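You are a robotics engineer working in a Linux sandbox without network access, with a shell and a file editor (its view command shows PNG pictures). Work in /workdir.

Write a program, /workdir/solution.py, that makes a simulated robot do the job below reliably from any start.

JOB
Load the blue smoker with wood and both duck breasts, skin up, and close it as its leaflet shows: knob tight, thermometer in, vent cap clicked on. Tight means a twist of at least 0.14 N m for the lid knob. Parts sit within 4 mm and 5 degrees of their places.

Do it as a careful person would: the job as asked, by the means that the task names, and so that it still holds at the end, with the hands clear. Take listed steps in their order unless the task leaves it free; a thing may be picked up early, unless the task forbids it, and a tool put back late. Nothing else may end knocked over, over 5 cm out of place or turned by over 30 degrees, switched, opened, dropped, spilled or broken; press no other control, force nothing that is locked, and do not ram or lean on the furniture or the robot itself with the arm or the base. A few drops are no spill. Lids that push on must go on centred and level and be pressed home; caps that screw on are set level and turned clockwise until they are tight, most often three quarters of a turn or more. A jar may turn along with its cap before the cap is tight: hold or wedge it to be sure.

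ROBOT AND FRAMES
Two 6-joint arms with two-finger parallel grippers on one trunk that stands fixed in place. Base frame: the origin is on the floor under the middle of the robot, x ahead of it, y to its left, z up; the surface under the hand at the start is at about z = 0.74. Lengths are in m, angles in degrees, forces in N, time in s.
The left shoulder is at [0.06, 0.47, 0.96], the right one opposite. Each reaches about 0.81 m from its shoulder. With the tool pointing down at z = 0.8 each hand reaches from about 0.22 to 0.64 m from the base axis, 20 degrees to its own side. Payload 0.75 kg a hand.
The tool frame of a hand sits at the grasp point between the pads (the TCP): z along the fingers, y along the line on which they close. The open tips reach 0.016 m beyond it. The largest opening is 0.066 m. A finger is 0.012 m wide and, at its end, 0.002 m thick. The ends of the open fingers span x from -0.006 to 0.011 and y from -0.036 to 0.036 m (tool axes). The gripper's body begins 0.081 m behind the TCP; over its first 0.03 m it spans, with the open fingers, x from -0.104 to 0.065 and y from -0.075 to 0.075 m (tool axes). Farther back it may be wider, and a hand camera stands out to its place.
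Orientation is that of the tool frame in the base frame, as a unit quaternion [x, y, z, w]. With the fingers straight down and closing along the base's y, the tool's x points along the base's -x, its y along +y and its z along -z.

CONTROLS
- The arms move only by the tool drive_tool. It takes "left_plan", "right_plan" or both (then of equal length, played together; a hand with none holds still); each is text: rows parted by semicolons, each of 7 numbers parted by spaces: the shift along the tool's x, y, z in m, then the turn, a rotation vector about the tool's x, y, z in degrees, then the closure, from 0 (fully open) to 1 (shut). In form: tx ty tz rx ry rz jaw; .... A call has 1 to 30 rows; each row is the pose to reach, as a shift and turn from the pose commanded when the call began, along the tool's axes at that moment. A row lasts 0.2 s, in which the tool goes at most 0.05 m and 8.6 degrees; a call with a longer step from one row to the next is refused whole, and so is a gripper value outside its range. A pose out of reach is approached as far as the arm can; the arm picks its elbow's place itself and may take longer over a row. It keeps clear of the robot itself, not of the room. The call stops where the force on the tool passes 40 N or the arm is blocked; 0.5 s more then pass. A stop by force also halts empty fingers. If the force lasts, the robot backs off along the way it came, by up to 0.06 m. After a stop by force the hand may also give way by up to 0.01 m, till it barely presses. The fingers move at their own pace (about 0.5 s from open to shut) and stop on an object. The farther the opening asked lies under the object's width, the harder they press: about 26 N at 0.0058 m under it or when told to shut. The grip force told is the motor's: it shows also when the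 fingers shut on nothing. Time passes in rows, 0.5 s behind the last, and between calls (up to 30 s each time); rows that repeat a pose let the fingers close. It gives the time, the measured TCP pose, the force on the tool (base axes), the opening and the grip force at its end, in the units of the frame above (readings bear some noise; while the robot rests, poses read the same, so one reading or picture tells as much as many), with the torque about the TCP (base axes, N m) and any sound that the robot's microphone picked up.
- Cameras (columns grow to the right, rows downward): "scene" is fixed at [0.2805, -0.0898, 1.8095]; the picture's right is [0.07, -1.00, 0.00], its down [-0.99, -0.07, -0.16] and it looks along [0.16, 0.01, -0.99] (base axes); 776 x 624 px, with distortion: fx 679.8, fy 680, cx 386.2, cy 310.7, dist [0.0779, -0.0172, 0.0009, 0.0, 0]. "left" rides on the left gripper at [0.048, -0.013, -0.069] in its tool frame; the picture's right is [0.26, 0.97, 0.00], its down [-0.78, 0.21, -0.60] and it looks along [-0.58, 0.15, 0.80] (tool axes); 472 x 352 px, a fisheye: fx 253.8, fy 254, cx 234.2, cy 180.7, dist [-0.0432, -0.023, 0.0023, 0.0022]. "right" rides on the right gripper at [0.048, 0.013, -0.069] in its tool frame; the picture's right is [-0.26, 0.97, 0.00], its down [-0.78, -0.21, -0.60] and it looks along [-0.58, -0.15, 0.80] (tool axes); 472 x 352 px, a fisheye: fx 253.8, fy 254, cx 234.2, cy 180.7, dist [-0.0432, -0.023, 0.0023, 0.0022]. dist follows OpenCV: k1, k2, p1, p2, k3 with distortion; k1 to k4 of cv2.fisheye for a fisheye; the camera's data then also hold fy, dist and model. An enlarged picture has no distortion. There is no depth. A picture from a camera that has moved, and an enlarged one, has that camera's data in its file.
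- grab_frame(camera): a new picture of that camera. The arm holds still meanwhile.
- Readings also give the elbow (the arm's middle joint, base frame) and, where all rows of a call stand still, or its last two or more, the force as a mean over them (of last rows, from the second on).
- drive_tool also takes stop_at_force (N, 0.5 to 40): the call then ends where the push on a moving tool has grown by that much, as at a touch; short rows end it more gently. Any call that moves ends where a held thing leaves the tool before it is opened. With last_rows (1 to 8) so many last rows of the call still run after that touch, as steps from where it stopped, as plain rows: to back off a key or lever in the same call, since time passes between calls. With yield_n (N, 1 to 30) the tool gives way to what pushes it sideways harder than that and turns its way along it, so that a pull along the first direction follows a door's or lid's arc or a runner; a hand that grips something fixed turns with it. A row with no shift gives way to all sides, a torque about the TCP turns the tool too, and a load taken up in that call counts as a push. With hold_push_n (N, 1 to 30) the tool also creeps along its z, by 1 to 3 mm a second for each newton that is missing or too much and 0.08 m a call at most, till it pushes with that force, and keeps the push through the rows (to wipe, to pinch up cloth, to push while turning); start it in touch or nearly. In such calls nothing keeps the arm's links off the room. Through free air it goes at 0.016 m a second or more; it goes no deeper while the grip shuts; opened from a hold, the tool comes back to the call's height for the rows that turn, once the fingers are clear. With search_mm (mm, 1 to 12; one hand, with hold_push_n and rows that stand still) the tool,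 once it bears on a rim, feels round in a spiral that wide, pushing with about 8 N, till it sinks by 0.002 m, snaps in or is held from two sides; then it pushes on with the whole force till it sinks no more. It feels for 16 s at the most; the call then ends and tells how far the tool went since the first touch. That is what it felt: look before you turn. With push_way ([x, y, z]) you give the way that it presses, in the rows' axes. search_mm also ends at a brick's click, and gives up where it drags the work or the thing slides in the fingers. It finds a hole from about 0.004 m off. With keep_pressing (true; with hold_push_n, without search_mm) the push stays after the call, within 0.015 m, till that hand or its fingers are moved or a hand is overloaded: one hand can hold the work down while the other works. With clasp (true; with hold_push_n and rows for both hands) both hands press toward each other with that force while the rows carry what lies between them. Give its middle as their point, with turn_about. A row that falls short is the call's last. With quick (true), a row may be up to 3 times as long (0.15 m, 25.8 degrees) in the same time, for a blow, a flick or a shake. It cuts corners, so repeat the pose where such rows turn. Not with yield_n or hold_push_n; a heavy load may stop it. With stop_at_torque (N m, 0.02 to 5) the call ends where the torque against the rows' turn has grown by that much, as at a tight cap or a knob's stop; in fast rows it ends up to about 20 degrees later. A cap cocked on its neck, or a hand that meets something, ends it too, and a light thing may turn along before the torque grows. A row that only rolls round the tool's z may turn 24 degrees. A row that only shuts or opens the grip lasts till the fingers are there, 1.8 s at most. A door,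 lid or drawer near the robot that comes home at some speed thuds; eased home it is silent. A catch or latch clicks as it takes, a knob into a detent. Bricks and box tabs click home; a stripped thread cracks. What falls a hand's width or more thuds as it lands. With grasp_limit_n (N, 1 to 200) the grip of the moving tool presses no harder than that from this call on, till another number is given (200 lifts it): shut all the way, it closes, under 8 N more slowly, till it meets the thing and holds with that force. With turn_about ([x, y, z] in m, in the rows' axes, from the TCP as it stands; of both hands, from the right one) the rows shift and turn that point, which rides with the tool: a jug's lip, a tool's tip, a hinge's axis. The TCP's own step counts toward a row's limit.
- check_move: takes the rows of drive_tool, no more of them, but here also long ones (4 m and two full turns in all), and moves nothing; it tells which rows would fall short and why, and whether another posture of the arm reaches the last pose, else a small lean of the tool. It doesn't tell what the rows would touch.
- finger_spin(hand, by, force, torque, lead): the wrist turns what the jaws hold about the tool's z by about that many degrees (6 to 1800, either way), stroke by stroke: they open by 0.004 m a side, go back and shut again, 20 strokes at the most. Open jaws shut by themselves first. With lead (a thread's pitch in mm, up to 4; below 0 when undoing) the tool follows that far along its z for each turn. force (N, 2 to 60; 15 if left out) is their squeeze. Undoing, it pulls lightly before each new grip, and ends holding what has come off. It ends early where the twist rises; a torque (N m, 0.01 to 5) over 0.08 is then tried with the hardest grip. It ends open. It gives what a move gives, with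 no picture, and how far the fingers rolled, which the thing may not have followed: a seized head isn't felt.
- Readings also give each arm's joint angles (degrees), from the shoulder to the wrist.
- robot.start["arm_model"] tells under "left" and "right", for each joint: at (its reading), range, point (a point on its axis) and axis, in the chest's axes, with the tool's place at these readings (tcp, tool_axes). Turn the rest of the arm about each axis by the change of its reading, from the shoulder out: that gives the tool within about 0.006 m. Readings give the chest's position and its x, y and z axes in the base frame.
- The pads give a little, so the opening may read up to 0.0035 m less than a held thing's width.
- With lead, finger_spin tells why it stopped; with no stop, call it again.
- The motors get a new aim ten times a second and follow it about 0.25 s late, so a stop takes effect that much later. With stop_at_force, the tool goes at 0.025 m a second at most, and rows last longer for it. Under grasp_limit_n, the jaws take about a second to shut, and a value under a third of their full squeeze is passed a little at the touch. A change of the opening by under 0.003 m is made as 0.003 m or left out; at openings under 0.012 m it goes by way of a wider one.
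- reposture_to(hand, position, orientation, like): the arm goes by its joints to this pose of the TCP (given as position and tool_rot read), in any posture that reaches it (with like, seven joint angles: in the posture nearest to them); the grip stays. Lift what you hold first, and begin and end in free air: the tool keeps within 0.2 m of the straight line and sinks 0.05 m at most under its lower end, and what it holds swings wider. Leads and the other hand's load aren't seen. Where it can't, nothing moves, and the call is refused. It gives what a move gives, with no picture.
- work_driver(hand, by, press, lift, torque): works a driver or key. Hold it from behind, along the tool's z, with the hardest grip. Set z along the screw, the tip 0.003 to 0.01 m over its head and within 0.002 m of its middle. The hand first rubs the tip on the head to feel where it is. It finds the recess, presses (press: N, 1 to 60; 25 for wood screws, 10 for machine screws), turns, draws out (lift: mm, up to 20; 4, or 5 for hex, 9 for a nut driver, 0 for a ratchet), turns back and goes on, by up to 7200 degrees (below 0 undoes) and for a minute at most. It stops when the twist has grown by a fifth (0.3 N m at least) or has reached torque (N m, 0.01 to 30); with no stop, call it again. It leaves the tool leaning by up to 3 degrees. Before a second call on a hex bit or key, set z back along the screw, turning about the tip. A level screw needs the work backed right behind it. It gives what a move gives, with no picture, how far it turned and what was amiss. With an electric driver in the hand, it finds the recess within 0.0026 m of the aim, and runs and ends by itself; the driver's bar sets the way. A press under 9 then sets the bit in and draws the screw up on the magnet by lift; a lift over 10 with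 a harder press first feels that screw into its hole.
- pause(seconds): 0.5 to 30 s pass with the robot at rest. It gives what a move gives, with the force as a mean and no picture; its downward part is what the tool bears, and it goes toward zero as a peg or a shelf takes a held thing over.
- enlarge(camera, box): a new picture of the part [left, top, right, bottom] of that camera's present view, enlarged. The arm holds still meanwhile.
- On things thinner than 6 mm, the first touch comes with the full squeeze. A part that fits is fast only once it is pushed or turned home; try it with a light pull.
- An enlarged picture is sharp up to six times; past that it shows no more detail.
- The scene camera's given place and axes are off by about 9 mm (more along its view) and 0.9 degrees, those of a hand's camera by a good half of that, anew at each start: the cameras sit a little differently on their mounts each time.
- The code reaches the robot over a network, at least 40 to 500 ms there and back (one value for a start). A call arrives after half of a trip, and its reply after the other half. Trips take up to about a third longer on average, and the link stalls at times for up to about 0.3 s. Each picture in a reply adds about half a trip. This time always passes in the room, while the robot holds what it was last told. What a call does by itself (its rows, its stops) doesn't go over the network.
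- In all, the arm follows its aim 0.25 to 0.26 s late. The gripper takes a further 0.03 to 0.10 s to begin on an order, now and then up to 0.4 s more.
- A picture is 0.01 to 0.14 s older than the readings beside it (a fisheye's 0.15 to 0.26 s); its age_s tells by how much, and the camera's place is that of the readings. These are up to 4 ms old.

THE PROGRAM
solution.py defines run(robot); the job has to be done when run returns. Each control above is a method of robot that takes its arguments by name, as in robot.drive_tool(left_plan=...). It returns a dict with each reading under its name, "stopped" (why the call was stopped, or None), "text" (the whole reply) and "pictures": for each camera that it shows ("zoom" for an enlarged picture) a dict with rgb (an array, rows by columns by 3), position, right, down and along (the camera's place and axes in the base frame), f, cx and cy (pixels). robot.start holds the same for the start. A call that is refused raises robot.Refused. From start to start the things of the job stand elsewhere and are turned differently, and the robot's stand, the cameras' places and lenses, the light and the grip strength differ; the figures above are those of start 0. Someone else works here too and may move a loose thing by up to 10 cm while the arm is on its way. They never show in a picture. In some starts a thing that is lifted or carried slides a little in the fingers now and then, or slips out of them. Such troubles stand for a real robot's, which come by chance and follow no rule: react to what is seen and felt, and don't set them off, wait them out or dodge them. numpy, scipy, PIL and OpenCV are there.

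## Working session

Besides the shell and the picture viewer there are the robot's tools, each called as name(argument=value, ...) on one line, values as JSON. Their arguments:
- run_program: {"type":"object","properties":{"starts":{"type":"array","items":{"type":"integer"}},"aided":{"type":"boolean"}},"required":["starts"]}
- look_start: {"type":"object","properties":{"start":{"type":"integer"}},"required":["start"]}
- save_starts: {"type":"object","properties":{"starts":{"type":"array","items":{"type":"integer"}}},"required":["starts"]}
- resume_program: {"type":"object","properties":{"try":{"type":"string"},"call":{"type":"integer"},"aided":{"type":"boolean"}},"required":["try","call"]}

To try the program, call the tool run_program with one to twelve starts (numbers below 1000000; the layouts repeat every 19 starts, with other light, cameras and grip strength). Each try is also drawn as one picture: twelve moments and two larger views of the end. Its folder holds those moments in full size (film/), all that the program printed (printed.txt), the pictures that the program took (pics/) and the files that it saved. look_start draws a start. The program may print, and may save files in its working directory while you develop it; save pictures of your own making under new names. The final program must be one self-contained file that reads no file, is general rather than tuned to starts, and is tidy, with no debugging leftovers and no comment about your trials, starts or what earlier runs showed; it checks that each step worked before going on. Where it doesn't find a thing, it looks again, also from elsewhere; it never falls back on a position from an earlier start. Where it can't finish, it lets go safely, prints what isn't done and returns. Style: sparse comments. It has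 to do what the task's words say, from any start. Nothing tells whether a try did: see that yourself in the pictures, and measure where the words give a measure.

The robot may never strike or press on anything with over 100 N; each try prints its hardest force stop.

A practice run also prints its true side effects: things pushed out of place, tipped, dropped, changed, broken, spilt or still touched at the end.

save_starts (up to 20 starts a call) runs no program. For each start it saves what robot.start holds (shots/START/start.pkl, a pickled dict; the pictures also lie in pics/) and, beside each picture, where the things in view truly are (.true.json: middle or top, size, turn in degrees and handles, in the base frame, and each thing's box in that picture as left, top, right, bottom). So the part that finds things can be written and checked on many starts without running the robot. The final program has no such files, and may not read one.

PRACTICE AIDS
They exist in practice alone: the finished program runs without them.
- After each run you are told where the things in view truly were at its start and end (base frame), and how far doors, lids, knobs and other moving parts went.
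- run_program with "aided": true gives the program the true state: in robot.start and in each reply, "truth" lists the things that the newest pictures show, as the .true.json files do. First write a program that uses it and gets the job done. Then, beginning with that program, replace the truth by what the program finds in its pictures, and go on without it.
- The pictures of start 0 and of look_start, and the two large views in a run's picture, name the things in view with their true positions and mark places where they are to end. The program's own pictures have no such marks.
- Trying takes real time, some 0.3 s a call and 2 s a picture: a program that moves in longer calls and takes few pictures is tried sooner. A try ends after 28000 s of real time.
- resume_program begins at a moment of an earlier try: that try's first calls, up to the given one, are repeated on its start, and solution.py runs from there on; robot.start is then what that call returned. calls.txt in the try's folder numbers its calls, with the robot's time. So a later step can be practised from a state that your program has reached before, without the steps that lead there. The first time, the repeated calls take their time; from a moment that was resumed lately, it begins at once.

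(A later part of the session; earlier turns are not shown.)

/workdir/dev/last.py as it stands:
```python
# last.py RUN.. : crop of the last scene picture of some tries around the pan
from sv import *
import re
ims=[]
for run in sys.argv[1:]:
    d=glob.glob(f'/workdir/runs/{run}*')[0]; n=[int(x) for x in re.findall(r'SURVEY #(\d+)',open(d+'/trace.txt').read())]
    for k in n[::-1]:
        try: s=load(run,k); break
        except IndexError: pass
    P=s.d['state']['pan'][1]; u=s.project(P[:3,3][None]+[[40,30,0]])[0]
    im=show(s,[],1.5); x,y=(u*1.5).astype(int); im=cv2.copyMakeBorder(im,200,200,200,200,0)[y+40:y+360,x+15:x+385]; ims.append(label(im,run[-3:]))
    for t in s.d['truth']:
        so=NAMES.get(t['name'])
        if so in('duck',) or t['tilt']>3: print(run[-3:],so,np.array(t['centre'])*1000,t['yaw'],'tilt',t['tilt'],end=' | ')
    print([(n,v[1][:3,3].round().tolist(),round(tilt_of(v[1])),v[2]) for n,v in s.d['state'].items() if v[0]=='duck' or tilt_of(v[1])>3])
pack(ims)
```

```bash
cd /workdir; cat src/f_world.py; cat src/i_hands.py
```

```text
# ---------------------------------------------------------------- the things and how they are seen

WIDE = "guard", "grid", "lid"
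MISTAKES = {"block": [flat(0, 0, 90, 0)], "grid": [flat(0, -12, 0, 0), flat(0, 12, 0, 0)]}
COCKED = {"grid": [pose([-8 * s, 0, 2], ry(14 * s)) for s in (-1, 1)]}  # with one side on the pan's rim


class Thing:
    """A thing whose pose is kept relative to what bears it: the table, another thing or an arm."""

    def __init__(self, belief, name):
        self.belief, self.name, self.sort = belief, name, name.split()[0]
        self.kind, self.parent, self.found = KINDS[self.sort], None, False
        belief.put(name, flat(400, 0, 0), [100] * 6)
        self.slot, self.origin, self.last, self.sighting = None, None, None, (np.nan, self.place())
        self.tries, self.misses, self.sought = 0, 0, False
        self.by_feel = self.sort == "duck"  # pale skin hardly shows over steel

    @property
    def blocks(self):
        return [self.name] + (self.parent.blocks if self.parent else [])

    def place(self):
        return self.parent.place() @ self.belief[self.name] if self.parent else self.belief[self.name]

    def known(self):
        return self.found and (not isinstance(self.parent, Thing) or self.parent.known())

    def rides(self, other):
        return self is other or self.parent is other or (isinstance(self.parent, Thing) and self.parent.rides(other))

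    def is_propped(self):
        """Whether it is a wide part that has fallen on other things."""
        return self.sort in WIDE and not (self.parent or self.slot) and self.place()[2, 3] > TABLE + 4

    def wanted(self):
        """The share of edges that confirms it: less if it was missed before and yet had not moved."""
        return max(0.2, self.kind.least - 0.15 - 0.08 * self.misses)

    def lose(self):
        self.last, self.found = self.place(), False
        if self.misses > 2:  # something else was taken for it, so it may be anywhere
            self.sighting = np.nan, self.last

    def attach(self, parent, relative, sd):
        self.parent, self.found = parent, True
        self.belief.put(self.name, relative, sd)

    def rest(self, parent, z, shift, spin):
        """Takes the thing to stand level at a height in its new parent's frame."""
        T = inv(parent.place()) @ self.place() if parent else self.place()
        self.attach(parent, flat(*T[:2, 3], yaw_of(T), z), [shift, shift, 0.3, 0.2, 0.2, spin])


class World:
    def __init__(self, robot):
        self.robot, self.belief = robot, Belief()
        self.things = {name: Thing(self.belief, name) for name in (
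            "lid", "pan", "stand", "thermometer", "cap", "guard", "grid", "board", "duck 1", "duck 2", "knob",
            "block 1", "block 2", "block 3")}
        self.belief.put("scene", np.eye(4), [8, 8, 12, 0.7, 0.7, 0.7])
        self.arms = [Arm(robot, self.belief, name) for name in ("left", "right")]
        self.overview = Shot(robot.start["pictures"]["scene"])
        self.scene_mount = self.overview.T

    def known(self):
        return [thing for thing in self.things.values() if thing.known()]

    def scene_camera(self):
        error = self.belief["scene"]
        return pose(self.scene_mount[:3, 3] + error[:3, 3], error[:3, :3] @ self.scene_mount[:3, :3])

    def fit(self, shot, camera, blocks, subject, edges_at, size, slack=1.0, wanted=0.4):
        """Fits a subject's edges to a picture and takes the result in if enough of them match."""
        shot.T = start = camera()
        T, H = self.belief.slope(lambda: start @ inv(camera()) @ subject.place(), blocks + subject.blocks)
        ray = np.r_[T[:3, 3] - start[:3, 3], 0, 0, 0] * 0.3 / size
        noise = np.diag([0.25] * 3 + [20 / size] * 3) ** 2 + np.outer(ray, ray)
        spread = H @ self.belief.cov @ H.T + slack ** 2 * noise
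        rounds = 4 if np.trace(spread[:3, :3]) > 30 or np.trace(spread[3:, 3:]) > 12 else 2
        step, information, share, count = fit_edges(shot, edges_at, T, spread, rounds)
        good = share > wanted and count > (12 if share > 0.5 else 16)
        trace("  fit", subject.name, "ok" if good else "BAD", round(share, 2), count, step, "sd", np.sqrt(np.diag(spread))) if count or subject.name == self.focus else 0  # DEV
        if good:
            self.belief.absorb(H, spread, step, information)
            shot.T = camera()
        return share if good or (wanted > 1 and count > 12) else 0

    def around(self, thing, shot):
        """What may hide a thing in a picture; a hand's own load is masked instead."""
        near = [other for other in self.known()
                if other is not thing and norm((other.place() - thing.place())[:3, 3]) < 330
                and not (shot.fisheye and isinstance(other.parent, Arm))]
        return [(PLATFORM, pose(6 * EX))] + [(other.kind, other.place()) for other in near]

    def fit_thing(self, shot, camera, blocks, thing, wanted=0.4):
        eye, others, floor = camera()[:3, 3], self.around(thing, shot), thing.kind.lowest(thing.place()) + 1
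        return self.fit(shot, camera, blocks, thing, lambda T: visible_edges(thing.kind, T, eye, others, floor),
                        thing.kind.size[:2].max(), 3 if thing.sort == "duck" else 1, wanted)

    def locate(self, shot, camera, blocks, thing, wanted=0.4, doubts=(0, 4), enough=0.72):
        """Fits a thing as well as can be, trying with more doubt and from the poses it is easily mistaken for."""
        belief, loose = self.belief, isinstance(thing.parent, Arm)
        before = best = belief.save()
        most = 0
        scale = np.array([1, 0.25, 1, 0.3, 1.5, 0.3] if loose else [1, 1, 0, 0, 0, 1])
        mistakes = COCKED if thing.slot else {} if thing.parent else MISTAKES
        for doubt in doubts:
            for mistake in [np.eye(4)] + mistakes.get(thing.sort, []):
                belief.restore(before)
                belief.value[thing.name] = belief[thing.name] @ mistake
                belief.blur(thing.name, doubt * scale)
                if doubt and not loose and len(blocks) > 1:
                    belief.blur(blocks[3], np.multiply(DRIFT, 2))
                share = self.fit_thing(shot, camera, blocks, thing, wanted)
                margin = 0.02 if not ((doubt or thing.slot) and most) else 0.15 if loose else 0.08
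                bar = thing.kind.least + min(0.03 * doubt, 0.11) if doubt and loose else 0
                if share > max(most + margin, bar):
                    most, best = share, belief.save()
            if most > (0.5 if loose and not doubt else enough):
                break
        belief.restore(best)
        shot.T = camera()
        if most and thing.sort == "thermometer" and not is_tipped(thing.place()):
            self.read_dial(shot, thing)
        return most

    def read_dial(self, shot, thing):
        """Corrects the thermometer's turn about its stem from where its needle points, unless glare hides that."""
        def redness(points):
            return -sample(shot.tones, shot.project(apply(thing.place(), points + 52.8 * EZ))).sum(2)

        radii, across = np.linspace(3, 11.5, 12), np.linspace(-1.5, 1.5, 31)
        axes = np.array([rz(NEEDLE + angle).T for angle in range(360)])
        rays = redness(radii[:, None] * axes[:, None, 0])
        profile = gaussian_filter1d(np.percentile(rays - np.median(rays, 0), 30, axis=1), 2, mode="wrap")
        angle = profile.argmax()
        strip = redness(radii[:, None, None] * axes[angle, 0] + across[:, None] * axes[angle, 1])
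        weight = np.maximum(1e-9, 2 * strip - strip.max(1, keepdims=True) - strip.min(1, keepdims=True))
        angle = wrap(angle + np.degrees(np.polyfit(radii, weight @ across / weight.sum(1), 1)[0]))
        trace("  dial", round(angle, 1), "peak %.3f" % profile.max(), shot.fisheye)  # DEV
        if profile.max() > 0.012:
            self.belief.value[thing.name] = self.belief[thing.name] @ pose(R=rz(angle))

    def align(self, shot, camera, blocks, things):
        """Fits several things as one, which finds a camera's pose from far off."""
        anchor, eye, parts = things[0], camera()[:3, 3], []
        for thing in things:
            into = inv(anchor.place()) @ thing.place()
            rows = visible_edges(thing.kind, thing.place(), eye, self.around(thing, shot))
            parts.append(np.c_[apply(into, rows[:, :3]), rows[:, 3:6] @ into[:3, :3].T, rows[:, 6:9] @ into[:3, :3].T,
                               rows[:, 9:]][::2])
        return self.fit(shot, camera, blocks, anchor, lambda T: np.vstack(parts), 300, 6, 0.3)

    def in_view(self, shot, thing):
        """The share of a thing's edges that a picture can show."""
        T, eye = thing.place(), shot.T[:3, 3]
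        points = apply(T, visible_edges(thing.kind, T, eye, self.around(thing, shot))[:, :3])
        seen = sample(shot.free, np.r_[shot.project(points), [[0, 0]]][None], cv2.INTER_NEAREST).sum()
        return seen / max(1, len(visible_edges(thing.kind, T, eye, [])))

    def grab(self, camera):
        return Shot(self.robot.grab_frame(camera=camera)["pictures"][camera])

    def fit_fingers(self, shot, arm, wanted):
        return self.fit(shot, arm.camera, arm.blocks + [arm.mount], arm, lambda T: finger_edges(arm.width), 200, 0.5,
                        wanted)

    def calibrate(self, arm):
        """Finds where a hand's camera sits by the fingers, seen against one background after another."""
        shares = {}
        for x, yaw in itertools.product((360, 440, 280), (0, 60, -60)):
            arm.jump(pose([x, 200 * arm.side, 990], rz(yaw) @ DOWN))
            arm.open()
            self.focus = arm.name  # DEV
            shot = self.grab(arm.name)
            shares[shot] = self.fit_fingers(shot, arm, 2)
            if max(shares.values()) > 0.945 - 0.015 * len(shares):
                break
        self.fit_fingers(max(shares, key=shares.get), arm, 0.6)
        arm.calibrated = True

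    def look(self, arm, *things):
        """Looks with a hand's camera at what it holds, at these things and at landmarks; returns the shares matched."""
        shot, blocks, shares = self.grab(arm.name), arm.blocks + [arm.mount], {}
        trace("look", arm.name, "#%d" % mark(shot), "at", arm.place()[:3, 3], "q", arm.q); self.focus = things[0].name if things else None  # DEV
        if not arm.held and arm.width > OPEN - 3:
            self.fit_fingers(shot, arm, 0.6)
        shot.T = arm.camera()
        for finger in finger_solids(arm.width):
            shot.hide(arm.place(), finger, 1.2)
        if arm.held:
            shares[arm.held] = self.locate(shot, arm.camera, blocks, arm.held, 0.3, (0, 2, 5, 11))
            wired = arm.held.sort == "grid"
            for part in arm.held.kind.outlines if wired else arm.held.kind.solids:
                shot.hide(arm.held.place(), part, 1.2 if wired else 2)
        marks = [thing for thing in self.known() if not thing.rides(arm) and self.in_view(shot, thing) > 0.3]
        marks.sort(key=lambda thing: norm(thing.place()[:3, 3] - shot.T[:3, 3]) / thing.kind.size[:2].max() ** 0.5)
        _, H = self.belief.slope(arm.camera, blocks)
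        if marks and np.trace((H @ self.belief.cov @ H.T)[3:, 3:]) > 3:
            self.align(shot, arm.camera, blocks, marks)
        for thing in [thing for thing in marks if thing not in things and thing.sort != "duck"][:3]:
            self.fit_thing(shot, arm.camera, blocks, thing, 0.55)
        doubts = (0,) if arm.held and arm.held.kind.size.max() > 150 else (0, 4)  # a wide load hides too much
        for thing in things:
            shares[thing] = self.locate(shot, arm.camera, blocks, thing, thing.wanted(), doubts,
                                        0.45 if arm.held else 0.72)
        keep(shot)  # DEV
        self.shot = shot
        return shares

    def hide_arms(self, shot):
        for arm in self.arms:
            _, points, _ = chain(arm.side, arm.q)
            for solid in hand_body(round(arm.width)).solids:
                shot.hide(arm.place(), solid, 10)
            for a, b in ((points[1], points[2]), (points[2], points[3])):
                shot.hide(np.eye(4), Solid(np.vstack([end + slab(40, 40, -40, 40).corners for end in (a, b)])), 10)

    def zoom(self, points, margin):
        """An enlarged scene picture around some points."""
        self.overview.T = self.scene_camera()
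        pixels = self.overview.project(points)
        low, high = pixels.min(0) - margin * 0.65, pixels.max(0) + margin * 0.65
        grow = np.maximum(0, 110 - (high - low)) / 2
        low, high = np.clip([low - grow, high + grow], 0, self.overview.size)
        if (high - low).min() < 20:
            return None
        shot = Shot(self.robot.enlarge(camera="scene", box=[int(v) for v in (*low, *high)])["pictures"]["zoom"])
        shot.T = self.scene_camera()
        self.hide_arms(shot)
        trace("zoom", "#%d" % mark(shot)); self.focus = None  # DEV
        return shot

    def look_from_above(self, *things):
        """Fits things on an enlarged scene picture; returns the shares matched."""
        shot = self.zoom(np.vstack([apply(thing.place(), thing.kind.wire) for thing in things]), 25)
        shares = dict.fromkeys(things, 0)
        for thing in things if shot else ():
            arm = isinstance(thing.parent, Arm) and thing.parent
            shares[thing] = self.fit_thing(shot, self.scene_camera, ["scene"], thing, 0.7 if arm else 0.5)
            if arm and thing.sort == "lid" and not shares[thing]:  # it blinds the hand's camera, so the arm may be off
                before = self.belief.save()
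                self.belief.blur(arm.blocks[3], [3, 3, 0, 0, 0, 0.5])
                shares[thing] = self.fit_thing(shot, self.scene_camera, ["scene"], thing, 0.8)
                if not shares[thing]:
                    self.belief.restore(before)
        keep(shot)  # DEV
        return shares

    def layout(self, *without):
        """The bodies around, with their poses, but for some things and what they bear."""
        return [(PLATFORM, np.eye(4))] + [(thing.kind, thing.place()) for thing in self.known()
                                          if not any(thing.rides(other) for other in without)]


def clearance(body, T, layout, far=30):
    return min([far] + [body.gap(T, other, U, far) for other, U in layout])


# ---------------------------------------------------------------- handling

WEIGHTS = {"pan": 12, "lid": 4.6, "guard": 1.8, "duck": 1.6, "stand": 1.3, "grid": 0.7}  # N
GRIPS = {"duck": 5, "cap": 3}  # N; anything else takes the full grip
DEPTHS = {"guard": 17, "grid": 15.5, "lid": 7, "knob": 8, "cap": 10.5, "thermometer": 34}  # from first touch to seat
RESTS = {"block": 7, "guard": 5, "duck": 7, "knob": 4.2, "cap": 5.2, "thermometer": 17}  # higher is not in the seat
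LEVEL = {"grid": 3.2, "lid": 2.6}  # the most tilt in the seat
UNGUIDED, PEGS = ("block", "guard", "duck"), ("knob", "thermometer")


class Hands(Survey):
    """Taking, carrying, sliding and setting down."""

    def confirm(self, arm, thing):
        """Checks a thing from close by; if glare hides it time and again, the scene camera's word has to do."""
        self.belief.blur(thing.name, [0.4, 0.4, 0, 0, 0, 0.4])
        if not self.look(arm, thing)[thing] and thing.misses < 2 and self.in_view(self.shot, thing) > 0.1:
            thing.misses += 1
            raise Trouble(f"the {thing.sort} is not where it was")

    def approach(self, arm, thing, hold):
        """Brings the open hand over a thing; returns what gives the tool pose at a height above the hold."""
        def aim(height=0.0):
            return raised(thing.place() @ hold.T, height)

        trace("GRASP", thing.name, arm.name, hold.note, thing.place()[:3, 3])  # DEV
        planned, arm.hold = thing.place(), hold
        arm.jump(arm.over(aim(), max(915, aim(90)[2, 3])))
        arm.open()
        self.belief.blur(thing.name, np.multiply([2, 2, 5, 3, 3, 1], thing.is_propped()))
        self.look(arm)
        arm.jaw = 1 - hold.opening / OPEN
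        for height in (55, 22):
            arm.go(aim(height))
            self.confirm(arm, thing)
            if norm(between(planned, thing.place())[:3 if thing.sort in ROUND else 6]) > 20:
                raise Trouble(f"the {thing.sort} stands otherwise than planned")
        return aim

    def enclose(self, arm, thing, hold):
        aim = self.approach(arm, thing, hold)
        arm.go(aim(7), 8)
        arm.settle(aim(7), 1.0)
        if arm.creep(aim())[2] < -4.5:
            for other in HOLDS.get(thing.sort, []):
                other.cost += abs(other.T[:3, 1] @ hold.T[:3, 1])
            raise Trouble(f"the fingers meet something beside the {thing.sort}")
        arm.settle(aim())
        self.look(arm, thing); audit(self, thing, None); trace("  grasp miss", between(aim(), arm.place()))  # DEV

    def grip(self, arm, thing):
        most = arm.hold.width + (7 if thing.sort == "pan" else 3)
        arm.shut(GRIPS.get(thing.sort, 200))
        if arm.width > most and thing.sort in GRIPS:  # a light grip stalls if the fingertips rub on something
            arm.creep(raised(arm.place(), 2.5))
            arm.shut(GRIPS[thing.sort])
        if not arm.hold.least < arm.width < most:
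            raise Trouble(f"the fingers closed to {arm.width:.0f} mm on the {thing.sort}")

    def grasp(self, arm, thing, hold):
        self.enclose(arm, thing, hold)
        thing.misses += 1
        self.grip(arm, thing)
        if not (thing.origin and thing.is_propped()):
            thing.origin = thing.parent, self.belief[thing.name]
        thing.misses = 0
        relative = inv(arm.place()) @ thing.place()
        relative[1, 3] -= apply(relative, hold.point)[1]
        thing.attach(arm, relative, [1.2, 1, 1.2, 1.5, 2, 1.5])
        arm.held = thing

    def mislay(self, thing):
        """Notes that a thing has to be sought somewhere below where it was."""
        T = thing.place()
        floor = heights(apply(T, [thing.kind.middle]), self.layout(thing))[0]
        thing.attach(None, raised(T, floor - thing.kind.lowest(T)), [5] * 6)
        thing.lose()

    def let_go(self, arm, parent, z, shift=2.0, spin=2.0):
        thing, arm.held = arm.held, None
        if parent or tilt_of(thing.place()) < 10:
            thing.rest(parent, z, shift, spin)
        else:
            self.mislay(thing)
        arm.relax()
        arm.open(arm.hold.release)
        ways = [raised(arm.place(), height) for height in (50, 35, 20)]
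        arm.go(next((T for T in ways if arm.joints_for(T) is not None), ways[-1]), 12)
        if thing.found:
            self.look(arm, thing)
            audit(self, thing, thing.parent)  # DEV

    def check_load(self, arm, *things):
        """Looks at how the held thing sits, and at some other things."""
        thing = arm.held
        if arm.width < arm.hold.least:
            raise Trouble(f"the {thing.sort} slipped out")
        self.belief.blur(thing.name, [0.25, 0.1, 0.25, 0.3, 0.5, 0.2])
        shares = self.look(arm, *things)
        if things and thing.kind.size.max() > 100:
            audit(self, thing, things[0])  # DEV
            for other, share in self.look_from_above(thing, *things).items():
                shares[other] += share
        for other in things:
            if not shares[other] and self.in_view(self.shot, other) > 0.3:
                other.misses += 1
                raise Trouble(f"the {other.sort} is not where it was")
        if things and not shares[thing] and not thing.by_feel:  # it gets one fresh grip
            thing.by_feel = True
            raise Trouble(f"the {thing.sort} is not seen in the hand")
        return shares[thing]

    def carry(self, arm, goal, margin):
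        """Takes the held thing to a tool pose, as low as what stands on the way allows."""
        thing, start = arm.held, arm.place()
        layout, hand = self.layout(thing), hand_body(round(arm.width))

        def is_clear(tool):
            T = tool @ self.belief[thing.name]
            points = apply(T, thing.kind.wire)
            return (clearance(thing.kind, T, layout, margin) >= margin and clearance(hand, tool, layout, 14) >= 14
                    and (points[:, 2].min() > TABLE + 50 or self.room_at(points) > 15))

        for z in max(start[2, 3], goal[2, 3]) + np.arange(0, 150, 12):
            path = arm.path(at_height(start, z), at_height(goal, z))
            if path and all(is_clear(arm.place(q)) for q in path):
                if z > start[2, 3] + 2:
                    arm.go(at_height(start, z), 15)
                arm.go(at_height(goal, z), 20)
                if z > goal[2, 3] + 2:
                    arm.go(goal, 12)
                return
        raise Trouble(f"there is no way for the {thing.sort}")

    def hover(self, arm, aim, parent, height, via=()):
        """Lifts the held thing and brings it over its place, by way of some points as far as they are in reach."""
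        thing = arm.held
        arm.load = -WEIGHTS.get(thing.sort, 0) * EZ
        arm.go(raised(arm.place(), 22), 8)
        margin = 14 if self.check_load(arm) else 35
        for point in via:
            stop = nudge(aim(height), np.r_[point - (aim() @ self.belief[thing.name])[:2, 3], np.zeros(4)])
            if strain(arm, stop) < np.inf:
                self.carry(arm, stop, margin)
        self.carry(arm, aim(height), margin)
        if parent:
            self.belief.blur(parent.blocks[-1], [0.4, 0.4, 0, 0, 0, 0.2])
        for _ in range(3):
            self.check_load(arm, *[parent] * bool(parent))
            audit(self, thing, parent)  # DEV
            miss = between(arm.place(), aim(height))
            if norm(miss[:2]) < 2.5 and norm(miss[3:]) < 1.5:
                break
            arm.go(aim(height), 8)

    def line_up(self, arm, aim, parent, height):
        """Brings the held thing closely over its place."""
        foot = self.belief[arm.held.name][:3, 3]
        if norm((aim(height) - arm.place())[:3, 3]) > 5:
            arm.go(aim(height), 10)
        for _ in range(3):
            arm.settle(aim(height), point=foot)
            self.check_load(arm, parent)
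            audit(self, arm.held, parent)  # DEV
            if norm(between(arm.place() @ pose(foot), aim(height) @ pose(foot))[[0, 1, 5]]) < 0.9:
                break

    def lower(self, arm, aim, height, stir=0.0, end=-2.5):
        """Sets the held thing down from a height above its place, feeling for it; tells how high it came to rest."""
        foot = self.belief[arm.held.name][:3, 3]
        if stir:
            arm.creep(aim(height - 3), foot, learn=False)
            height -= 11
            miss = arm.creep(aim(height), foot, stir, learn=False)
            trace("  stirred to", round(height, 1), "miss", miss)  # DEV
            if miss[2] < -4:
                return height - miss[2]
        levels, step = np.linspace(height, end, int((height - end) / 6 + 2.6), retstep=True)
        rest = np.inf
        for height in levels[1:]:
            last, rest = rest, height - arm.creep(aim(height), foot, learn=False)[2]
            trace("  lowered to", round(height, 1), "rest", round(rest, 1), between(arm.place() @ pose(foot), aim(height) @ pose(foot)))  # DEV
            if rest > height + 4 and rest > last + 0.6 * step:
                break
        return rest

    def seat(self, arm, aim, parent):
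        """Lowers the held thing into its seat, feeling for the way in."""
        sort = arm.held.sort
        depth, peg = DEPTHS.get(sort, 0), sort in PEGS
        gap = depth + 4.5 + peg if depth else 7
        if sort == "guard":  # its skirts have to pass the ledges first
            self.line_up(arm, aim, parent, 48)
            self.lower(arm, aim, 48, end=gap + 2)
        for attempt, stir in enumerate((2, 3.5, 2.5, 4.5, 3)):
            self.line_up(arm, aim, parent, gap)
            rest = self.lower(arm, aim, gap, stir * (sort not in PEGS + UNGUIDED))
            trace("REST", sort, rest)  # DEV
            if peg and rest > 3:
                arm.press(6, **{"search_mm": 4} if rest > depth - 5 - depth / 10 else {})
                rest = (arm.place() - aim())[2, 3]
                trace("REST after search", rest)  # DEV
            if sort in LEVEL and rest < 5.5:
                self.belief.blur(arm.held.name, [2] * 6)
                seen = self.look(arm)[arm.held] > 0.42 - 0.03 * attempt
                trace("LEVEL", sort, round(rest, 1), turn_of(arm.held.place())[:2], round(tilt_of(arm.held.place()), 1)); audit(self, arm.held, parent)  # DEV
                if seen and rest < 4.8 and tilt_of(arm.held.place()) < LEVEL[sort] - 0.4 * rest:
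                    return
            elif rest < RESTS.get(sort, 0):
                if sort in UNGUIDED:
                    self.line_up(arm, aim, parent, max(rest, 0) + 0.5)
                return
            self.belief.blur(parent.blocks[-1], [1, 1, 0, 0, 0, 0.5])
        raise Trouble(f"the {sort} does not go into its seat")

    def put(self, arm, parent, goal, via=()):
        """Carries the held thing to a pose on the table or on another thing and lets it go there."""
        thing = arm.held

        def aim(above=0.0):
            return raised((parent.place() @ goal if parent else goal) @ inv(self.belief[thing.name]), above)

        miss = between(arm.place(), aim())
        if parent and thing.sort in UNGUIDED and norm(miss[:3]) < 9 and norm(miss[3:]) < 12:
            self.check_load(arm, parent)
            self.line_up(arm, aim, parent, 2)
        elif parent:
            self.hover(arm, aim, parent, max(parent.kind.size[2] + 15 - goal[2, 3], 20))
            self.seat(arm, aim, parent)
        else:
            self.hover(arm, aim, None, 22, via)
            self.lower(arm, aim, 22)
        self.let_go(arm, parent, goal[2, 3])

    def set_aside(self, thing, plan, via=()):
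        _, arm, hold, goal = plan
        self.grasp(arm, thing, hold)
        self.put(arm, None, goal, via)

    def drag(self, thing, choices, goal):
        plan = plan_drag(self.arms, thing, choices, goal, self.layout(thing))
        if not plan:
            raise Trouble(f"no hand can slide the {thing.sort}")
        arm, hold, end = plan
        self.grasp(arm, thing, hold)
        aim = end @ inv(self.belief[thing.name])
        arm.load = unit(arm.place()[:3, 3] - aim[:3, 3]) * WEIGHTS[thing.sort]
        with suppress(Trouble):
            way = between(arm.place(), aim)
            if norm(way[:2]) > 40:
                arm.go(nudge(aim, -way * 25 / norm(way[:2])), 10)
            arm.go(aim, 6)
        self.let_go(arm, None, TABLE, 5, 4)

    def shove(self, thing, arm, hold, end, beyond=3):
        """Slides a light thing with the fingers behind it, aiming beyond the end since the arm trails."""
        aim = self.approach(arm, thing, hold)
        arm.go(aim(), 6)
        arm.go(pose(beyond * unit((end - thing.place())[:3, 3])) @ end @ hold.T, 4)
        thing.attach(None, end, [3, 3, 0.3, 0.2, 0.2, 5])
        arm.go(arm.over(arm.place(), TABLE + 120), 10)
        self.look(arm, thing)
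```

```bash
cd /workdir; cat src/c_models.py src/a_geometry.py
```

```text
# ---------------------------------------------------------------- shapes of the things
# A thing's frame is at the middle of its foot. An edge row holds a point, its tangent, the way
# inward, the change of tone expected on going inward (or zeros) and a weight.

WOOD, BLUE, RED, SKIN = (0, -0.26, 0), (-0.15, 0.44, 0.06), (-0.1, -0.74, -0.5), (0.05, -0.25, -0.05)
BLACK, STEEL, SATIN, SHINY, WHITE = (-0.45, 0, 0), (0, 0, 0), (0.15, 0, 0), (0.3, 0, 0), (0.15, -0.03, 0)
ANY, DARKER, LIGHTER = (0, 0, 0), (-1, 0, 0), (1, 0, 0)


def edge_rows(points, tangents, inward, cue, weight):
    parts = (tangents, inward, cue)
    return np.c_[points, np.hstack([np.broadcast_to(p, points.shape) for p in parts]), np.full(len(points), weight)]


def line(a, b, inward, cue=ANY, weight=1.0, count=20):
    return edge_rows(np.linspace(a, b, count), unit(np.subtract(b, a)), inward, cue, weight)


def ring(centre, radius, cue, weight=1.0, count=24):
    out = np.array([rz(a)[:, 0] for a in np.arange(count) * 360 / count])
    return edge_rows(centre + radius * out, np.cross(EZ, out), -out, cue, weight)


def frame(x, y, z, cue, weight):
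    return [side for s in (-1, 1) for side in (line([s * x, 6 - y, z], [s * x, y - 6, z], -s * EX, cue, weight, 26),
                                               line([6 - x, s * y, z], [x - 6, s * y, z], -s * EY, cue, weight, 16))]


class Outline:
    """The rim, and the sharp edges inside it, of a convex shape as seen from a point."""

    def __init__(self, corners, tone, count, weight=1.0, creases=0.0):
        hull = ConvexHull(corners)
        self.corners, self.tone, self.count, self.weight, self.creases = corners, tone, count, weight, creases
        self.middle, self.planes = hull.points[hull.vertices].mean(0), hull.equations
        self.ends, self.faces, cosine = creases_of(hull)
        self.sharp = cosine < 0.5

    def edges(self, eye):
        front = self.planes[:, :3] @ eye + self.planes[:, 3] > 0
        one, other = front[self.faces[0]], front[self.faces[1]]
        rim = one != other
        use = rim | (one & other & self.sharp & (self.creases > 0))
        a, b, rim = self.ends[0][use], self.ends[1][use], rim[use]
        if not len(a):
            return np.zeros((0, 13))
        length = norm(unit(a - eye) - unit(b - eye), axis=1)
        total = np.cumsum(length)
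        at = (np.arange(self.count) + 0.5) / self.count * total[-1]
        k = np.searchsorted(total, at)
        points = b[k] + (a[k] - b[k]) * ((total[k] - at) / length[k])[:, None]
        rows = edge_rows(points, unit(b[k] - a[k]), unit(self.middle - points), ANY, self.weight)
        rows[rim[k], 9:12] = np.nan
        rows[~rim[k], 12] *= self.creases
        return rows


def lathe(profile, y=0):
    return np.array([rz(a) @ [r, 0, z] + y * EY for a in range(0, 360, 9) for r, z in profile])


def stack(levels, corner=0.0):
    """Corners of rounded rectangles given as half length, half width and height."""
    return np.array([np.r_[np.sign(rz(a)[:2, 0]) * [x - corner, y - corner], z] + corner * rz(a)[:, 0]
                     for a in np.add.outer([0, 90, 180, 270], [1, 45, 89]).ravel() for x, y, z in levels])


def breast(profile, power=2.7):
    t = np.radians(np.arange(0, 360, 7.5))
    x, y = (np.sign(v) * abs(v) ** (2 / power) for v in (np.cos(t), np.sin(t)))
    return np.vstack([np.c_[x * a, y * b, np.full(len(t), z)] for a, b, z in profile])


class Kind(Body):
    def __init__(self, size, tone, solids, outlines, marks=(), least=0.55):
        super().__init__(solids)
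        self.size, self.tone, self.outlines = np.array(size, float), tone, outlines
        self.marks = np.vstack([np.zeros((0, 13)), *marks])
        self.least = least  # the share of its edges that a true match shows


def grid_wires():
    thin, thick = (lathe([(r, -1), (r, 1)])[::3] for r in (0.8, 1.35))
    wires = [Outline((thin * [1, 1, 56])[:, [2, 0, 1]] + [0, 12.03 * k, 2.6], SHINY, 8, 0.3) for k in range(-7, 8) if k]
    for half, far, order in ((54, 96.7, [2, 0, 1]), (88, 61.7, [0, 2, 1])):
        wires += [Outline((thick * [1, 1, half])[:, order] + np.array([s * far, 1.6, 0])[order], SHINY, 36)
                  for s in (-1, 1)]
    return wires


PAN_WALLS = [part for s in (-1, 1) for part in (box((s * 65, s * 68), (-103, 103), (0, 62)),
                                                box((-68, 68), (s * 100, s * 103), (0, 62)),
                                                box((s * 60, s * 65), (-81, 81), (42, 46.5)))]
RIBS = Body([box((s * 24.5, s * 26.5), (-80, 80), (3, 7)) for s in (-1, 1)])
COLLAR, GROMMET, NEEDLE = -70.1, 83.3, 206
BLOCK = np.array([[s * x * k, s * y * k, z] for x, y in ((15.95, 12.45), (-14.4, 14)) for s in (-1, 1)
                  for k, z in ((0.98, 0.1), (1, 16.8))])
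LID_PARTS = [slab(63, 98, 0, 7), slab(67, 102, 7, 39.5), drum(3, 40, 52), drum(8, 40, 52, COLLAR),
             drum(8, 40, 48, GROMMET)]


def lid_kind(*foot):
    return Kind((136, 206, 52), BLUE, LID_PARTS,
                [Outline(stack([*foot, (68, 103, 37.5), (66, 101, 40)], 5.5), BLUE, 140),
                 Outline(lathe([(8, 40), (8, 47), (7, 48)], GROMMET), BLACK, 24),
                 Outline(lathe([(8, 40), (8, 52)], COLLAR), STEEL, 20, 0.6),
                 Outline(lathe([(3, 40), (3, 52)]), STEEL, 12, 0.6)],
                [ring([0, COLLAR, 52], 5.3, DARKER, 0.6, 16)])


CLOSED = lid_kind((66.9, 101.9, -52.4), (68, 103, -48.4))  # on the pan, the two have one outline
KINDS = {
    "pan": Kind((136, 206, 62), BLUE, PAN_WALLS + [slab(66, 101, 0, 3)],
                [Outline(stack([(66.9, 101.9, 2.6), (68, 103, 6.6), (68, 103, 61.2)], 5), BLUE, 160)],
                frame(65.3, 100.3, 62, DARKER, 1) + frame(67.8, 102.8, 61.5, ANY, 0.6)),
    "lid": lid_kind((68, 103, 7.2)),
    "guard": Kind((112, 188, 37), SHINY,
                  [slab(55, 93, 0, 26.5), slab(6, 50, 26, 37), box((-56, 56), (91, 94), (26, 30.5)),
                   box((-56, 56), (-94, -91), (26, 30.5))],
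                  [Outline(stack([(56, 94, 26.8), (56, 94, 30)]), SATIN, 120),
                   Outline(stack([(6, 50, 26.5), (6, 50, 35), (4, 48, 37)]), SHINY, 40, 0.7)],
                  [line([-4, s * 49.5, 36], [4, s * 49.5, 36], -s * EY, ANY, 1.5, 6) for s in (-1, 1)]),
    "grid": Kind((127, 197, 30), STEEL, [slab(62, 97, 0, 1), slab(20, 1.5, 2, 30)],
                 grid_wires() + [Outline(stack([(19.8, 1.3, 3), (19.8, 1.3, 29.3)]), WOOD, 30, 0.7, 1)], least=0.45),
    "block": Kind((32, 28, 17), WOOD, [Solid(BLOCK)], [Outline(BLOCK, WOOD, 72, creases=1)], least=0.6),
    "duck": Kind((112, 50, 26), SKIN, [Solid(breast([(55, 24, 0), (55, 24, 14), (35, 13, 25)])[::3])],
                 [Outline(breast([(52.6, 22.2, 0), (55.6, 25.2, 6), (55.6, 25.2, 11), (53.2, 22.8, 18.6),
                                  (39.6, 16.2, 24.5)]), SKIN, 80)], least=0.45),
    "knob": Kind((36, 36, 28), BLACK, [drum(17.5, 17, 27.5), drum(10.6, 0, 17)],
                 [Outline(lathe([(14, 15.3), (17.7, 17.3), (17.7, 25), (16.8, 27), (15, 27.8)]), BLACK, 60),
                  Outline(lathe([(10.6, 0), (10.6, 14)]), BLACK, 24, 0.7)]),
    "cap": Kind((24, 24, 17), RED, [drum(12, 0, 17)],
                [Outline(lathe([(11.9, 0), (11.9, 15.3), (11.4, 16.4), (10.3, 16.9)]), RED, 50)],
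                [ring([0, 0, -0.2], 8.3, DARKER, count=24)]),
    "thermometer": Kind((36, 36, 53), STEEL, [drum(18, 40, 52.4), drum(2, 0, 40)],
                        [Outline(lathe([(18, 40), (18, 52.4)]), STEEL, 30, 0.4),
                         Outline(lathe([(2, 0), (2, 34)]), STEEL, 24, 0.6)],
                        [ring([0, 0, 52.4], 17.8, LIGHTER, count=48), ring([0, 0, 52.8], 1.7, DARKER, count=10)]),
    "stand": Kind((80, 44, 40), WOOD, [slab(40, 22, 0, 40)],
                  [Outline(stack([(40, 22, 0), (40, 22, 40)]), WOOD, 110, creases=1)]),
    "board": Kind((280, 66, 8), WHITE, [slab(140, 33, 0, 8)],
                  [Outline(stack([(140, 33, 0.5), (140, 33, 7.5)], 2), WHITE, 140)]),
}
SKIRTED = Outline(stack([(55, 88, 0), (56, 94, 26.8), (56, 94, 30)]), SATIN, 150, creases=1)  # a leaning guard's

# The leaflet's steps: the sort of part, what bears it, and its place along and above that.
SLOTS = [("block", "pan", 56, 3.3), ("block", "pan", 0, 3.3), ("block", "pan", -56, 3.3), ("guard", "pan", 0, 3.3),
         ("grid", "pan", 0, 46.5), ("duck", "pan", 46.6, 49.5), ("duck", "pan", -46.6, 49.5), ("lid", "pan", 0, 55),
         ("knob", "lid", 0, 44), ("cap", "lid", COLLAR, 41.5), ("thermometer", "lid", GROMMET, 14)]

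TIP = np.array([2.7, 0, 16])
HAND_BODY = [box((-25, 38), (-75, 75), (-108, -81)), box((-104, -30), (-23, 23), (-140, -92)),
             box((-30, 32), (-32, 32), (-215, -100)), box((38, 68), (-27, 27), (-92, -65))]
HOUSING = Body(HAND_BODY)
PLATFORM = Kind((82, 1120, 95), BLACK, [box((100, 182), (-560, 560), (TABLE, 835))], [])


def finger_solids(width):
    """The two fingers, each as a blade and a knuckle, in the tool frame."""
    blade = [(-2.1, 0, 16), (7.5, 0, 16), (-2.1, 2.2, 16), (7.5, 2.2, 16),
             (-26, 6, -50), (21, 6, -50), (-26, 30, -50), (21, 30, -50)]
    knuckle = [(x, y, z) for x, z in ((18, -35), (30, -47), (28, -60), (20, -81), (-22, -81), (-27, -50))
               for y in (6, 26 if z > -55 else 38)]
    return [Solid((np.array(part) + width / 2 * EY) * [1, s, 1]) for part in (blade, knuckle) for s in (-1, 1)]


@lru_cache(None)
def hand_body(width):
    return Body(finger_solids(width) + HAND_BODY)


def finger_edges(width):
    rows = []
    for s in (-1, 1):
        y, out = s * (width / 2 + 0.12), s * EY
        inner, outer = np.array([-0.36, s * 0.1, -1]), np.array([0.2, s * 0.43, -1])
        rows += [line([-1, y, 16.1], [5, y, 16.1], out - EZ, DARKER, 3, 8),
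                 line([-2.1, y, 16] + 3 * inner, [-2.1, y, 16] + 50 * inner, out, DARKER, count=24),
                 line([7.5, y + s * 2.15, 16] + 2 * outer, [7.5, y + s * 2.15, 16] + 30 * outer, -EX, DARKER)]
    return np.vstack(rows)


def visible_edges(kind, T, eye, others, floor=0.0):
    """The edges of a thing at T that others, listed as (kind, pose), do not hide with their parts above a floor."""
    local = apply(inv(T), eye)
    outlines = [SKIRTED, kind.outlines[1]] if kind is KINDS["guard"] and tilt_of(T) > 25 else kind.outlines
    parts = [outline.edges(local) for outline in outlines]
    tones = np.vstack([np.tile(o.tone, (len(p), 1)) for o, p in zip(outlines, parts)] + [kind.marks[:, :3]])
    rows = np.vstack(parts + [kind.marks])
    behind, nearest = np.tile(np.array(WOOD), (len(rows), 1)), np.full(len(rows), np.inf)
    clear, sight = np.ones(len(rows), bool), apply(T, rows[:, :3]) - eye
    own = 1 - 3 / norm(sight, axis=1)
    foreign = np.minimum(own, (floor - eye[2]) / np.minimum(sight[:, 2], -1e-3))
    for other, place in [(kind, T)] + others:
        into = inv(place) @ T
        start, points = apply(into, local), apply(into, rows[:, :3])
        for solid in other.solids:
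            t = solid.crossing(start, points, -0.8 if place is T else 0.3)
            clear &= t > (own if place is T else foreign)
            behind[t < nearest], nearest = other.tone, np.minimum(t, nearest)
    contrast = tones - behind
    rim = np.isnan(rows[:, 9])
    rows[rim, 9:12] = (unit(contrast) * (norm(contrast, axis=1, keepdims=True) > 0.2))[rim]
    return rows[clear]
"""Loads and closes the duck smoker. Lengths are in mm, angles in degrees."""
import itertools
import re
from contextlib import suppress
from functools import lru_cache

import cv2
import numpy as np
from numpy.linalg import inv, norm
from scipy.ndimage import gaussian_filter1d, median_filter
from scipy.spatial import ConvexHull
from scipy.spatial.transform import Rotation

EX, EY, EZ = np.eye(3)
TABLE = 740.0
DOWN = np.diag([-1.0, 1.0, -1.0])


class Trouble(Exception):
    """A step did not work out."""


# ---------------------------------------------------------------- geometry

def turn(vector):
    return cv2.Rodrigues(np.radians(np.asarray(vector, float)))[0]


def turn_of(R):
    return np.degrees(Rotation.from_matrix(R[:3, :3]).as_rotvec())


def rx(angle):
    c, s = np.cos(np.radians(angle)), np.sin(np.radians(angle))
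    return np.array([[1, 0, 0], [0, c, -s], [0, s, c]])


def ry(angle):
    c, s = np.cos(np.radians(angle)), np.sin(np.radians(angle))
    return np.array([[c, 0, s], [0, 1, 0], [-s, 0, c]])


def rz(angle):
    c, s = np.cos(np.radians(angle)), np.sin(np.radians(angle))
    return np.array([[c, -s, 0], [s, c, 0], [0, 0, 1]])


def wrap(angle, period=360):
    return (angle + period / 2) % period - period / 2


def unit(v):
    return v / (norm(v, axis=-1, keepdims=True) + 1e-12)


def pose(position=(0, 0, 0), R=np.eye(3)):
    T = np.eye(4)
    T[:3, :3], T[:3, 3] = R, position
    return T


def flat(x, y, yaw, z=TABLE):
    return pose([x, y, z], rz(yaw))


def yaw_of(T):
    return np.degrees(np.arctan2(T[1, 0] - T[0, 1], T[0, 0] + T[1, 1]))


def tilt_of(T):
    return np.degrees(np.arccos(np.clip(T[2, 2], -1, 1)))


def is_tipped(T):
    return bool(tilt_of(T) > 45)


def apply(T, points):
    return np.asarray(points, float) @ T[:3, :3].T + T[:3, 3]


def nudge(T, step):
    return pose(T[:3, 3] + step[:3], turn(step[3:]) @ T[:3, :3])


def between(A, B):
    return np.r_[B[:3, 3] - A[:3, 3], turn_of(B[:3, :3] @ A[:3, :3].T)]


def raised(T, height):
    return pose(T[:3, 3] + height * EZ, T[:3, :3])


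def at_height(T, z):
    return raised(T, z - T[2, 3])


def creases_of(hull):
    """The ends of a hull's edges, the faces on their two sides and the cosine between these."""
    face, slot = np.nonzero(hull.neighbors > np.arange(len(hull.neighbors))[:, None])
    faces = face, hull.neighbors[face, slot]
    ends = [hull.points[hull.simplices[face, (slot + k) % 3]] for k in (1, 2)]
    return ends, faces, (hull.equations[faces[0], :3] * hull.equations[faces[1], :3]).sum(1)


class Solid:
    """The convex hull of some corners."""

    def __init__(self, corners):
        self.corners = np.array(corners, float)
        self.hull = ConvexHull(self.corners)
        self.planes = np.unique(self.hull.equations.round(4), axis=0)

    def wire(self):
        ends, _, cosine = creases_of(self.hull)
        return np.vstack([np.linspace(a, b, int(norm(b - a) / 6) + 2) for a, b, c in zip(*ends, cosine) if c < 0.999])

    def gap(self, points):
        return (points @ self.planes[:, :3].T + self.planes[:, 3]).max(-1)

    def crossing(self, eye, points, grow):
        """Where the rays to the points enter (1 is the point itself); inf if they miss."""
        height = self.planes[:, :3] @ eye + self.planes[:, 3] - grow
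        rate = (points - eye) @ self.planes[:, :3].T + 1e-9
        t = -height / rate
        enter, leave = np.where(rate < 0, t, 0).max(1), np.where(rate > 0, t, np.inf).min(1)
        return np.where(enter < leave, enter, np.inf)


class Body:
    """A rigid shape made of solids."""

    def __init__(self, solids):
        self.solids = solids
        self.wire = np.unique(np.vstack([solid.wire() for solid in solids]).round(1), axis=0)
        self.low, self.high = self.wire.min(0), self.wire.max(0)
        self.middle, self.radius = (self.low + self.high) / 2, norm(self.high - self.low) / 2

    def lowest(self, T):
        return (self.wire @ T[2, :3]).min() + T[2, 3]

    def lying(self, R, x, y, z):
        """The pose turned by R with the middle over a point and the lowest corner at height z."""
        return pose(np.r_[[x, y] - (R @ self.middle)[:2], z - self.lowest(pose(R=R))], R)

    def gap_to(self, points, far):
        points = points[((points > self.low - far) & (points < self.high + far)).all(1)]
        return min([far] + [solid.gap(points).min() for solid in self.solids if len(points)])

    def gap(self, T, other, U, far=30):
        """About the distance between this body at T and another at U, up to far."""
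        into = inv(U) @ T
        if norm(apply(into, self.middle) - other.middle) > self.radius + other.radius + far:
            return far
        return min(other.gap_to(apply(into, self.wire), far), self.gap_to(apply(inv(into), other.wire), far))


def heights(points, layout):
    """The height of the topmost surface over some points of the table; layout lists (body, pose)."""
    eye, points = np.r_[points[0, :2], 1e5], np.c_[points[:, :2], np.full(len(points), TABLE)]
    hits = [solid.crossing(apply(inv(T), eye), apply(inv(T), points), 0) for body, T in layout for solid in body.solids]
    return eye[2] + np.minimum(1, np.min(hits, 0)) * (TABLE - eye[2])


def box(xs, ys, zs):
    return Solid(list(itertools.product(xs, ys, zs)))


def slab(a, b, z0, z1):
    return box((-a, a), (-b, b), (z0, z1))


def drum(r, z0, z1, y=0):
    return Solid([rz(a) @ [r, 0, z] + y * EY for a in range(0, 360, 30) for z in (z0, z1)])
```

```bash
cd /workdir/dev; cat why.py stuck.py ls.py sv.py main_g.py main_a.py build.sh; ls ../runs | tail -30
```

```text
from stuck import *
from collections import Counter
for run in sys.argv[1:]:
    j=loaded(run,laststate(run)); slot=j.open_slots()[0]
    for t in [t for t in j.known() if t.sort==slot[0] and not t.slot]:
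        T=t.place(); layout=j.layout(t); goals=seats(slot,j.things['pan'].place()); C=Counter(); best=[]
        print(run,t.name,T[:3,3],turn_of(T@pose(R=rz(-yaw_of(T)))),'board',j.things['board'].place()[:3,3])
        for arm in j.arms:
            for h in HOLDS[t.sort]:
                s=strain(arm,T@h.T)
                if s==np.inf: C['reach']+=1; continue
                c=crowding(T@h.T,h.opening,t.kind,T,layout)
                if c==np.inf: C['pick']+=1; continue
                g=min(strain(arm,G@h.T)+crowding(G@h.T,h.release,t.kind,G,layout+[(RIBS,j.things['pan'].place())]) for G in goals)
                C['goal' if g==np.inf else 'ok']+=1; best.append((round(h.cost+s+c,1),round(g,1),arm.name,h.note,h.point[2].round(1)))
        print('  ',C,sorted(best)[:3], sorted(best,key=lambda b:b[0]+b[1])[:2])
# stuck.py RUN.. : what the job would do in the last saved state
from ls import *
import time,re
def laststate(run): return max(int(re.search(r'state(\d+)',f).group(1)) for f in glob.glob(f'/workdir/runs/{run}*/state*.pkl'))
def mock(j):
    def grasp(arm,th,h): print('   GRASP',th.name,arm.name,h.note,h.point,end=' '); j._t=th
    j.grasp=grasp
    def put(arm,parent,goal,via=()):
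        print('-> put',parent and parent.name,goal[:3,3],round(tilt_of(goal))); j._t.attach(parent,goal,[1]*6)
    j.put=put
    def shove(th,arm,hold,end,**k): print('   SHOVE',th.name,arm.name,hold.note,'by',(end-th.place())[:3,3]); th.attach(None,end,[1]*6)
    j.shove=shove
if __name__=='__main__':
  for a in sys.argv[1:]:
    run,*c=a.split(':'); j=loaded(run,int(c[0]) if c else laststate(run)); mock(j); slot=j.open_slots()[0]; print(run,slot,'strays',[t.name for t in j.strays()])
    for t in j.known():
        if t.sort==slot[0] and not t.slot:
            T=t.place(); print('  ',t.name,T[:3,3],'tilt %.1f'%tilt_of(T),[(o.name,round(t.kind.gap(T,o.kind,o.place(),30),1)) for o in j.known() if o is not t and t.kind.gap(T,o.kind,o.place(),30)<25])
    for k in range(4):
        t0=time.time()
        try: j.load(slot)
        except Trouble as e: print('   TROUBLE',e,'%.0fs'%(time.time()-t0)); break
        if slot not in j.open_slots(): break
from lib import *
class RR: pass
def loaded(run,call,cls=Job):
    r=RR(); r.start=pickle.load(open('/workdir/shots/0/start.pkl','rb')); return load_state(cls,r,run,call)
# sv.py RUN k n1 n2 ... : overlay of the fits of shots
from lib import *
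def load(run,n):
    d=pickle.load(open(glob.glob(f'/workdir/runs/{run}*/shot{n:03d}.pkl')[0],'rb')); s=Shot(d['lens']); s.T=d['T']; s.d=d; s.free0=s.free.copy(); s.free=np.unpackbits(d["free"])[:s.free.size].reshape(s.free.shape); return s
if __name__=='__main__':
    ims=[]
    for a in sys.argv[3:]:
        n,*b=a.split(':'); s=load(sys.argv[1],int(n)); k=float(sys.argv[2])
        im=show(s,[(s,u,w) for u,w in s.d['dbg']],k)
        if b: l,t,r,bt=[int(int(v)*k) for v in b[0].split(',')]; im=im[t:bt,l:r]
        ims.append(label(im,n))
    pack(ims)

# forced drops of the heavier things somewhere on their way
class Dropper(Job):
    def carry(s, arm, goal, margin):
        sort = arm.held.sort; end = goal @ s.belief[arm.held.name]
        near = norm((end - s.things['pan'].place())[:2, 3]) < 60
        if sort not in s.plan or not (near or sort == 'stand'): return super().carry(arm, goal, margin)
        if sort == 'duck' and s.plan.pop('second', False): return super().carry(arm, goal, margin)
        go = arm.go; left = s.plan.pop(sort)
        def cut(T, step=25, **k):
            if step != 20: return go(T, step, **k)
            path = arm.path(arm.place(), T, 6); d = [norm((arm.place(q) - T)[:2, 3]) for q in path]
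            go(arm.place(path[int(np.argmin(abs(np.array(d) - left)))]), 20)
            trace('FORCED DROP', sort, left, arm.held.place()[:3, 3]); arm.open(arm.hold.release); arm.shut(200); raise Stopped('forced drop of the ' + sort)
        arm.go = cut
        try: super().carry(arm, goal, margin)
        finally: del arm.go
def run(robot):
    robot=Spy(robot)
    j=_JOB[0]=load_state(Dropper,robot,*RESUME) if RESUME else Dropper(robot)
    rng = np.random.default_rng(int(abs(robot.start['left_position'][0] * 1e4 + robot.start['right_position'][1] * 1e6)) + 1)
    j.plan = {} if RESUME else {sort: round(rng.uniform(10, far)) for sort, far in (('guard', 200), ('duck', 170), ('lid', 200), ('stand', 120))}
    if not RESUME:
        j.plan['second'] = rng.random() < .5; j.plan.pop('stand' if rng.random() < .5 else 'lid')
    trace('PLAN', j.plan)
    do_job(j); trace('END real',round(time.time()-_T0),'cpu',round(time.process_time()))

def run(robot):
    robot=Spy(robot)
    j=_JOB[0]=load_state(Job,robot,*RESUME) if RESUME else Job(robot)
    do_job(j); trace('END real',round(time.time()-_T0),'cpu',round(time.process_time()))
#!/bin/bash
# build.sh [dev main [RUN CALL]]  -> solution.py ; without argument the final file
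cd /workdir
if [ -n "$1" ]; then cat src/[a-y]_*.py dev/devpre.py dev/$1 > solution.py; if [ -n "$2" ]; then echo "RESUME=('$2',$3)" >> solution.py; else echo "RESUME=None" >> solution.py; fi; else cat src/[a-z]_*.py | grep -v '# DEV$' > solution.py; fi
python3 -c "import ast;ast.parse(open('/workdir/solution.py').read())" && wc -l solution.py
062_start205
062_start206
062_start207
062_start208
062_start209
062_start210
063_start211
063_start212
063_start213
063_start214
063_start215
063_start216
063_start217
063_start218
063_start219
063_start220
063_start221
063_start222
064_start223
064_start224
064_start225
064_start226
064_start227
064_start228
064_start229
064_start230
064_start231
064_start232
064_start233
064_start234
```

```bash
cd /workdir/dev; time python3 why.py 064_start226 064_start232 064_start225 064_start233 064_start230; python3 last.py 064_start226 064_start232 064_start225 064_start233 064_start230 064_start223
```

```text
064_start226 duck 2 [300.96  32.13 740.17] [ 1.25  2.6  -0.  ] board [358.99 124.95 739.93]
   Counter({'pick': 450, 'reach': 174}) [] []
064_start232 duck 1 [375.71  88.49 739.64] [-1.13  3.32 -0.  ] board [426.89 175.42 740.37]
   Counter({'pick': 332, 'reach': 292}) [] []
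064_start225 duck 2 [359.38 146.06 738.9 ] [1.09 8.43 0.  ] board [371.8  274.82 740.02]
   Counter({'pick': 332, 'reach': 292}) [] []
064_start233 duck 1 [430.57 161.89 747.95] [-0.  0. -0.] board [428.25 233.78 740.17]
   Counter({'reach': 316, 'pick': 308}) [] []
064_start233 duck 2 [384.02 158.4  739.73] [ 1.78 -3.3   0.  ] board [428.25 233.78 740.17]
   Counter({'pick': 322, 'reach': 302}) [] []
064_start230 duck 1 [257.53 -20.86 788.01] [0. 0. 0.] board [426.35 198.37 739.6 ]
   Counter({'pick': 472, 'reach': 152}) [] []
226 duck [302.  32. 753.] -91.0 tilt 0 | 226 duck [ 349. -101.  803.] -89.0 tilt 0 | [('duck 1', [345.0, -101.0, 790.0], 0, 'pan'), ('duck 2', [301.0, 32.0, 740.0], 3, None)]
232 duck [374.  88. 753.] -88.0 tilt 0 | 232 duck [342. -55. 803.] -89.0 tilt 0 | [('duck 1', [376.0, 88.0, 740.0], 3, None), ('duck 2', [340.0, -53.0, 790.0], 0, 'pan')]
225 duck [363. 145. 761.] -98.0 tilt 0 | 225 duck [349.  21. 803.] -91.0 tilt 0 | [('duck 1', [346.0, 23.0, 789.0], 0, 'pan'), ('duck 2', [359.0, 146.0, 739.0], 8, None), ('knob', [306.0, 137.0, 767.0], 179, None)]
233 duck [385. 154. 758.] -88.0 tilt 14 | 233 duck [436. 158. 761.] -88.0 tilt 0 | [('duck 1', [431.0, 162.0, 748.0], 0, None), ('duck 2', [384.0, 158.0, 740.0], 4, None)]
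230 duck [347. -31. 803.] -90.0 tilt 0 | 230 duck [262. -23. 803.] -90.0 tilt 0 | [('duck 1', [258.0, -21.0, 788.0], 0, None), ('duck 2', [342.0, -29.0, 790.0], 0, 'pan')]
223 guard [ 281. -153.  766.] -90.0 tilt 5 | 223 duck [399. 337. 761.] -106.0 tilt 0 | 223 duck [365. 197. 761.] -102.0 tilt 0 | [('guard', [274.0, -156.0, 736.0], 5, None), ('duck 1', [398.0, 332.0, 748.0], 0, None), ('duck 2', [362.0, 193.0, 748.0], 0, None)]
real	0m2.239s
user	0m2.336s
sys	0m0.096s
```

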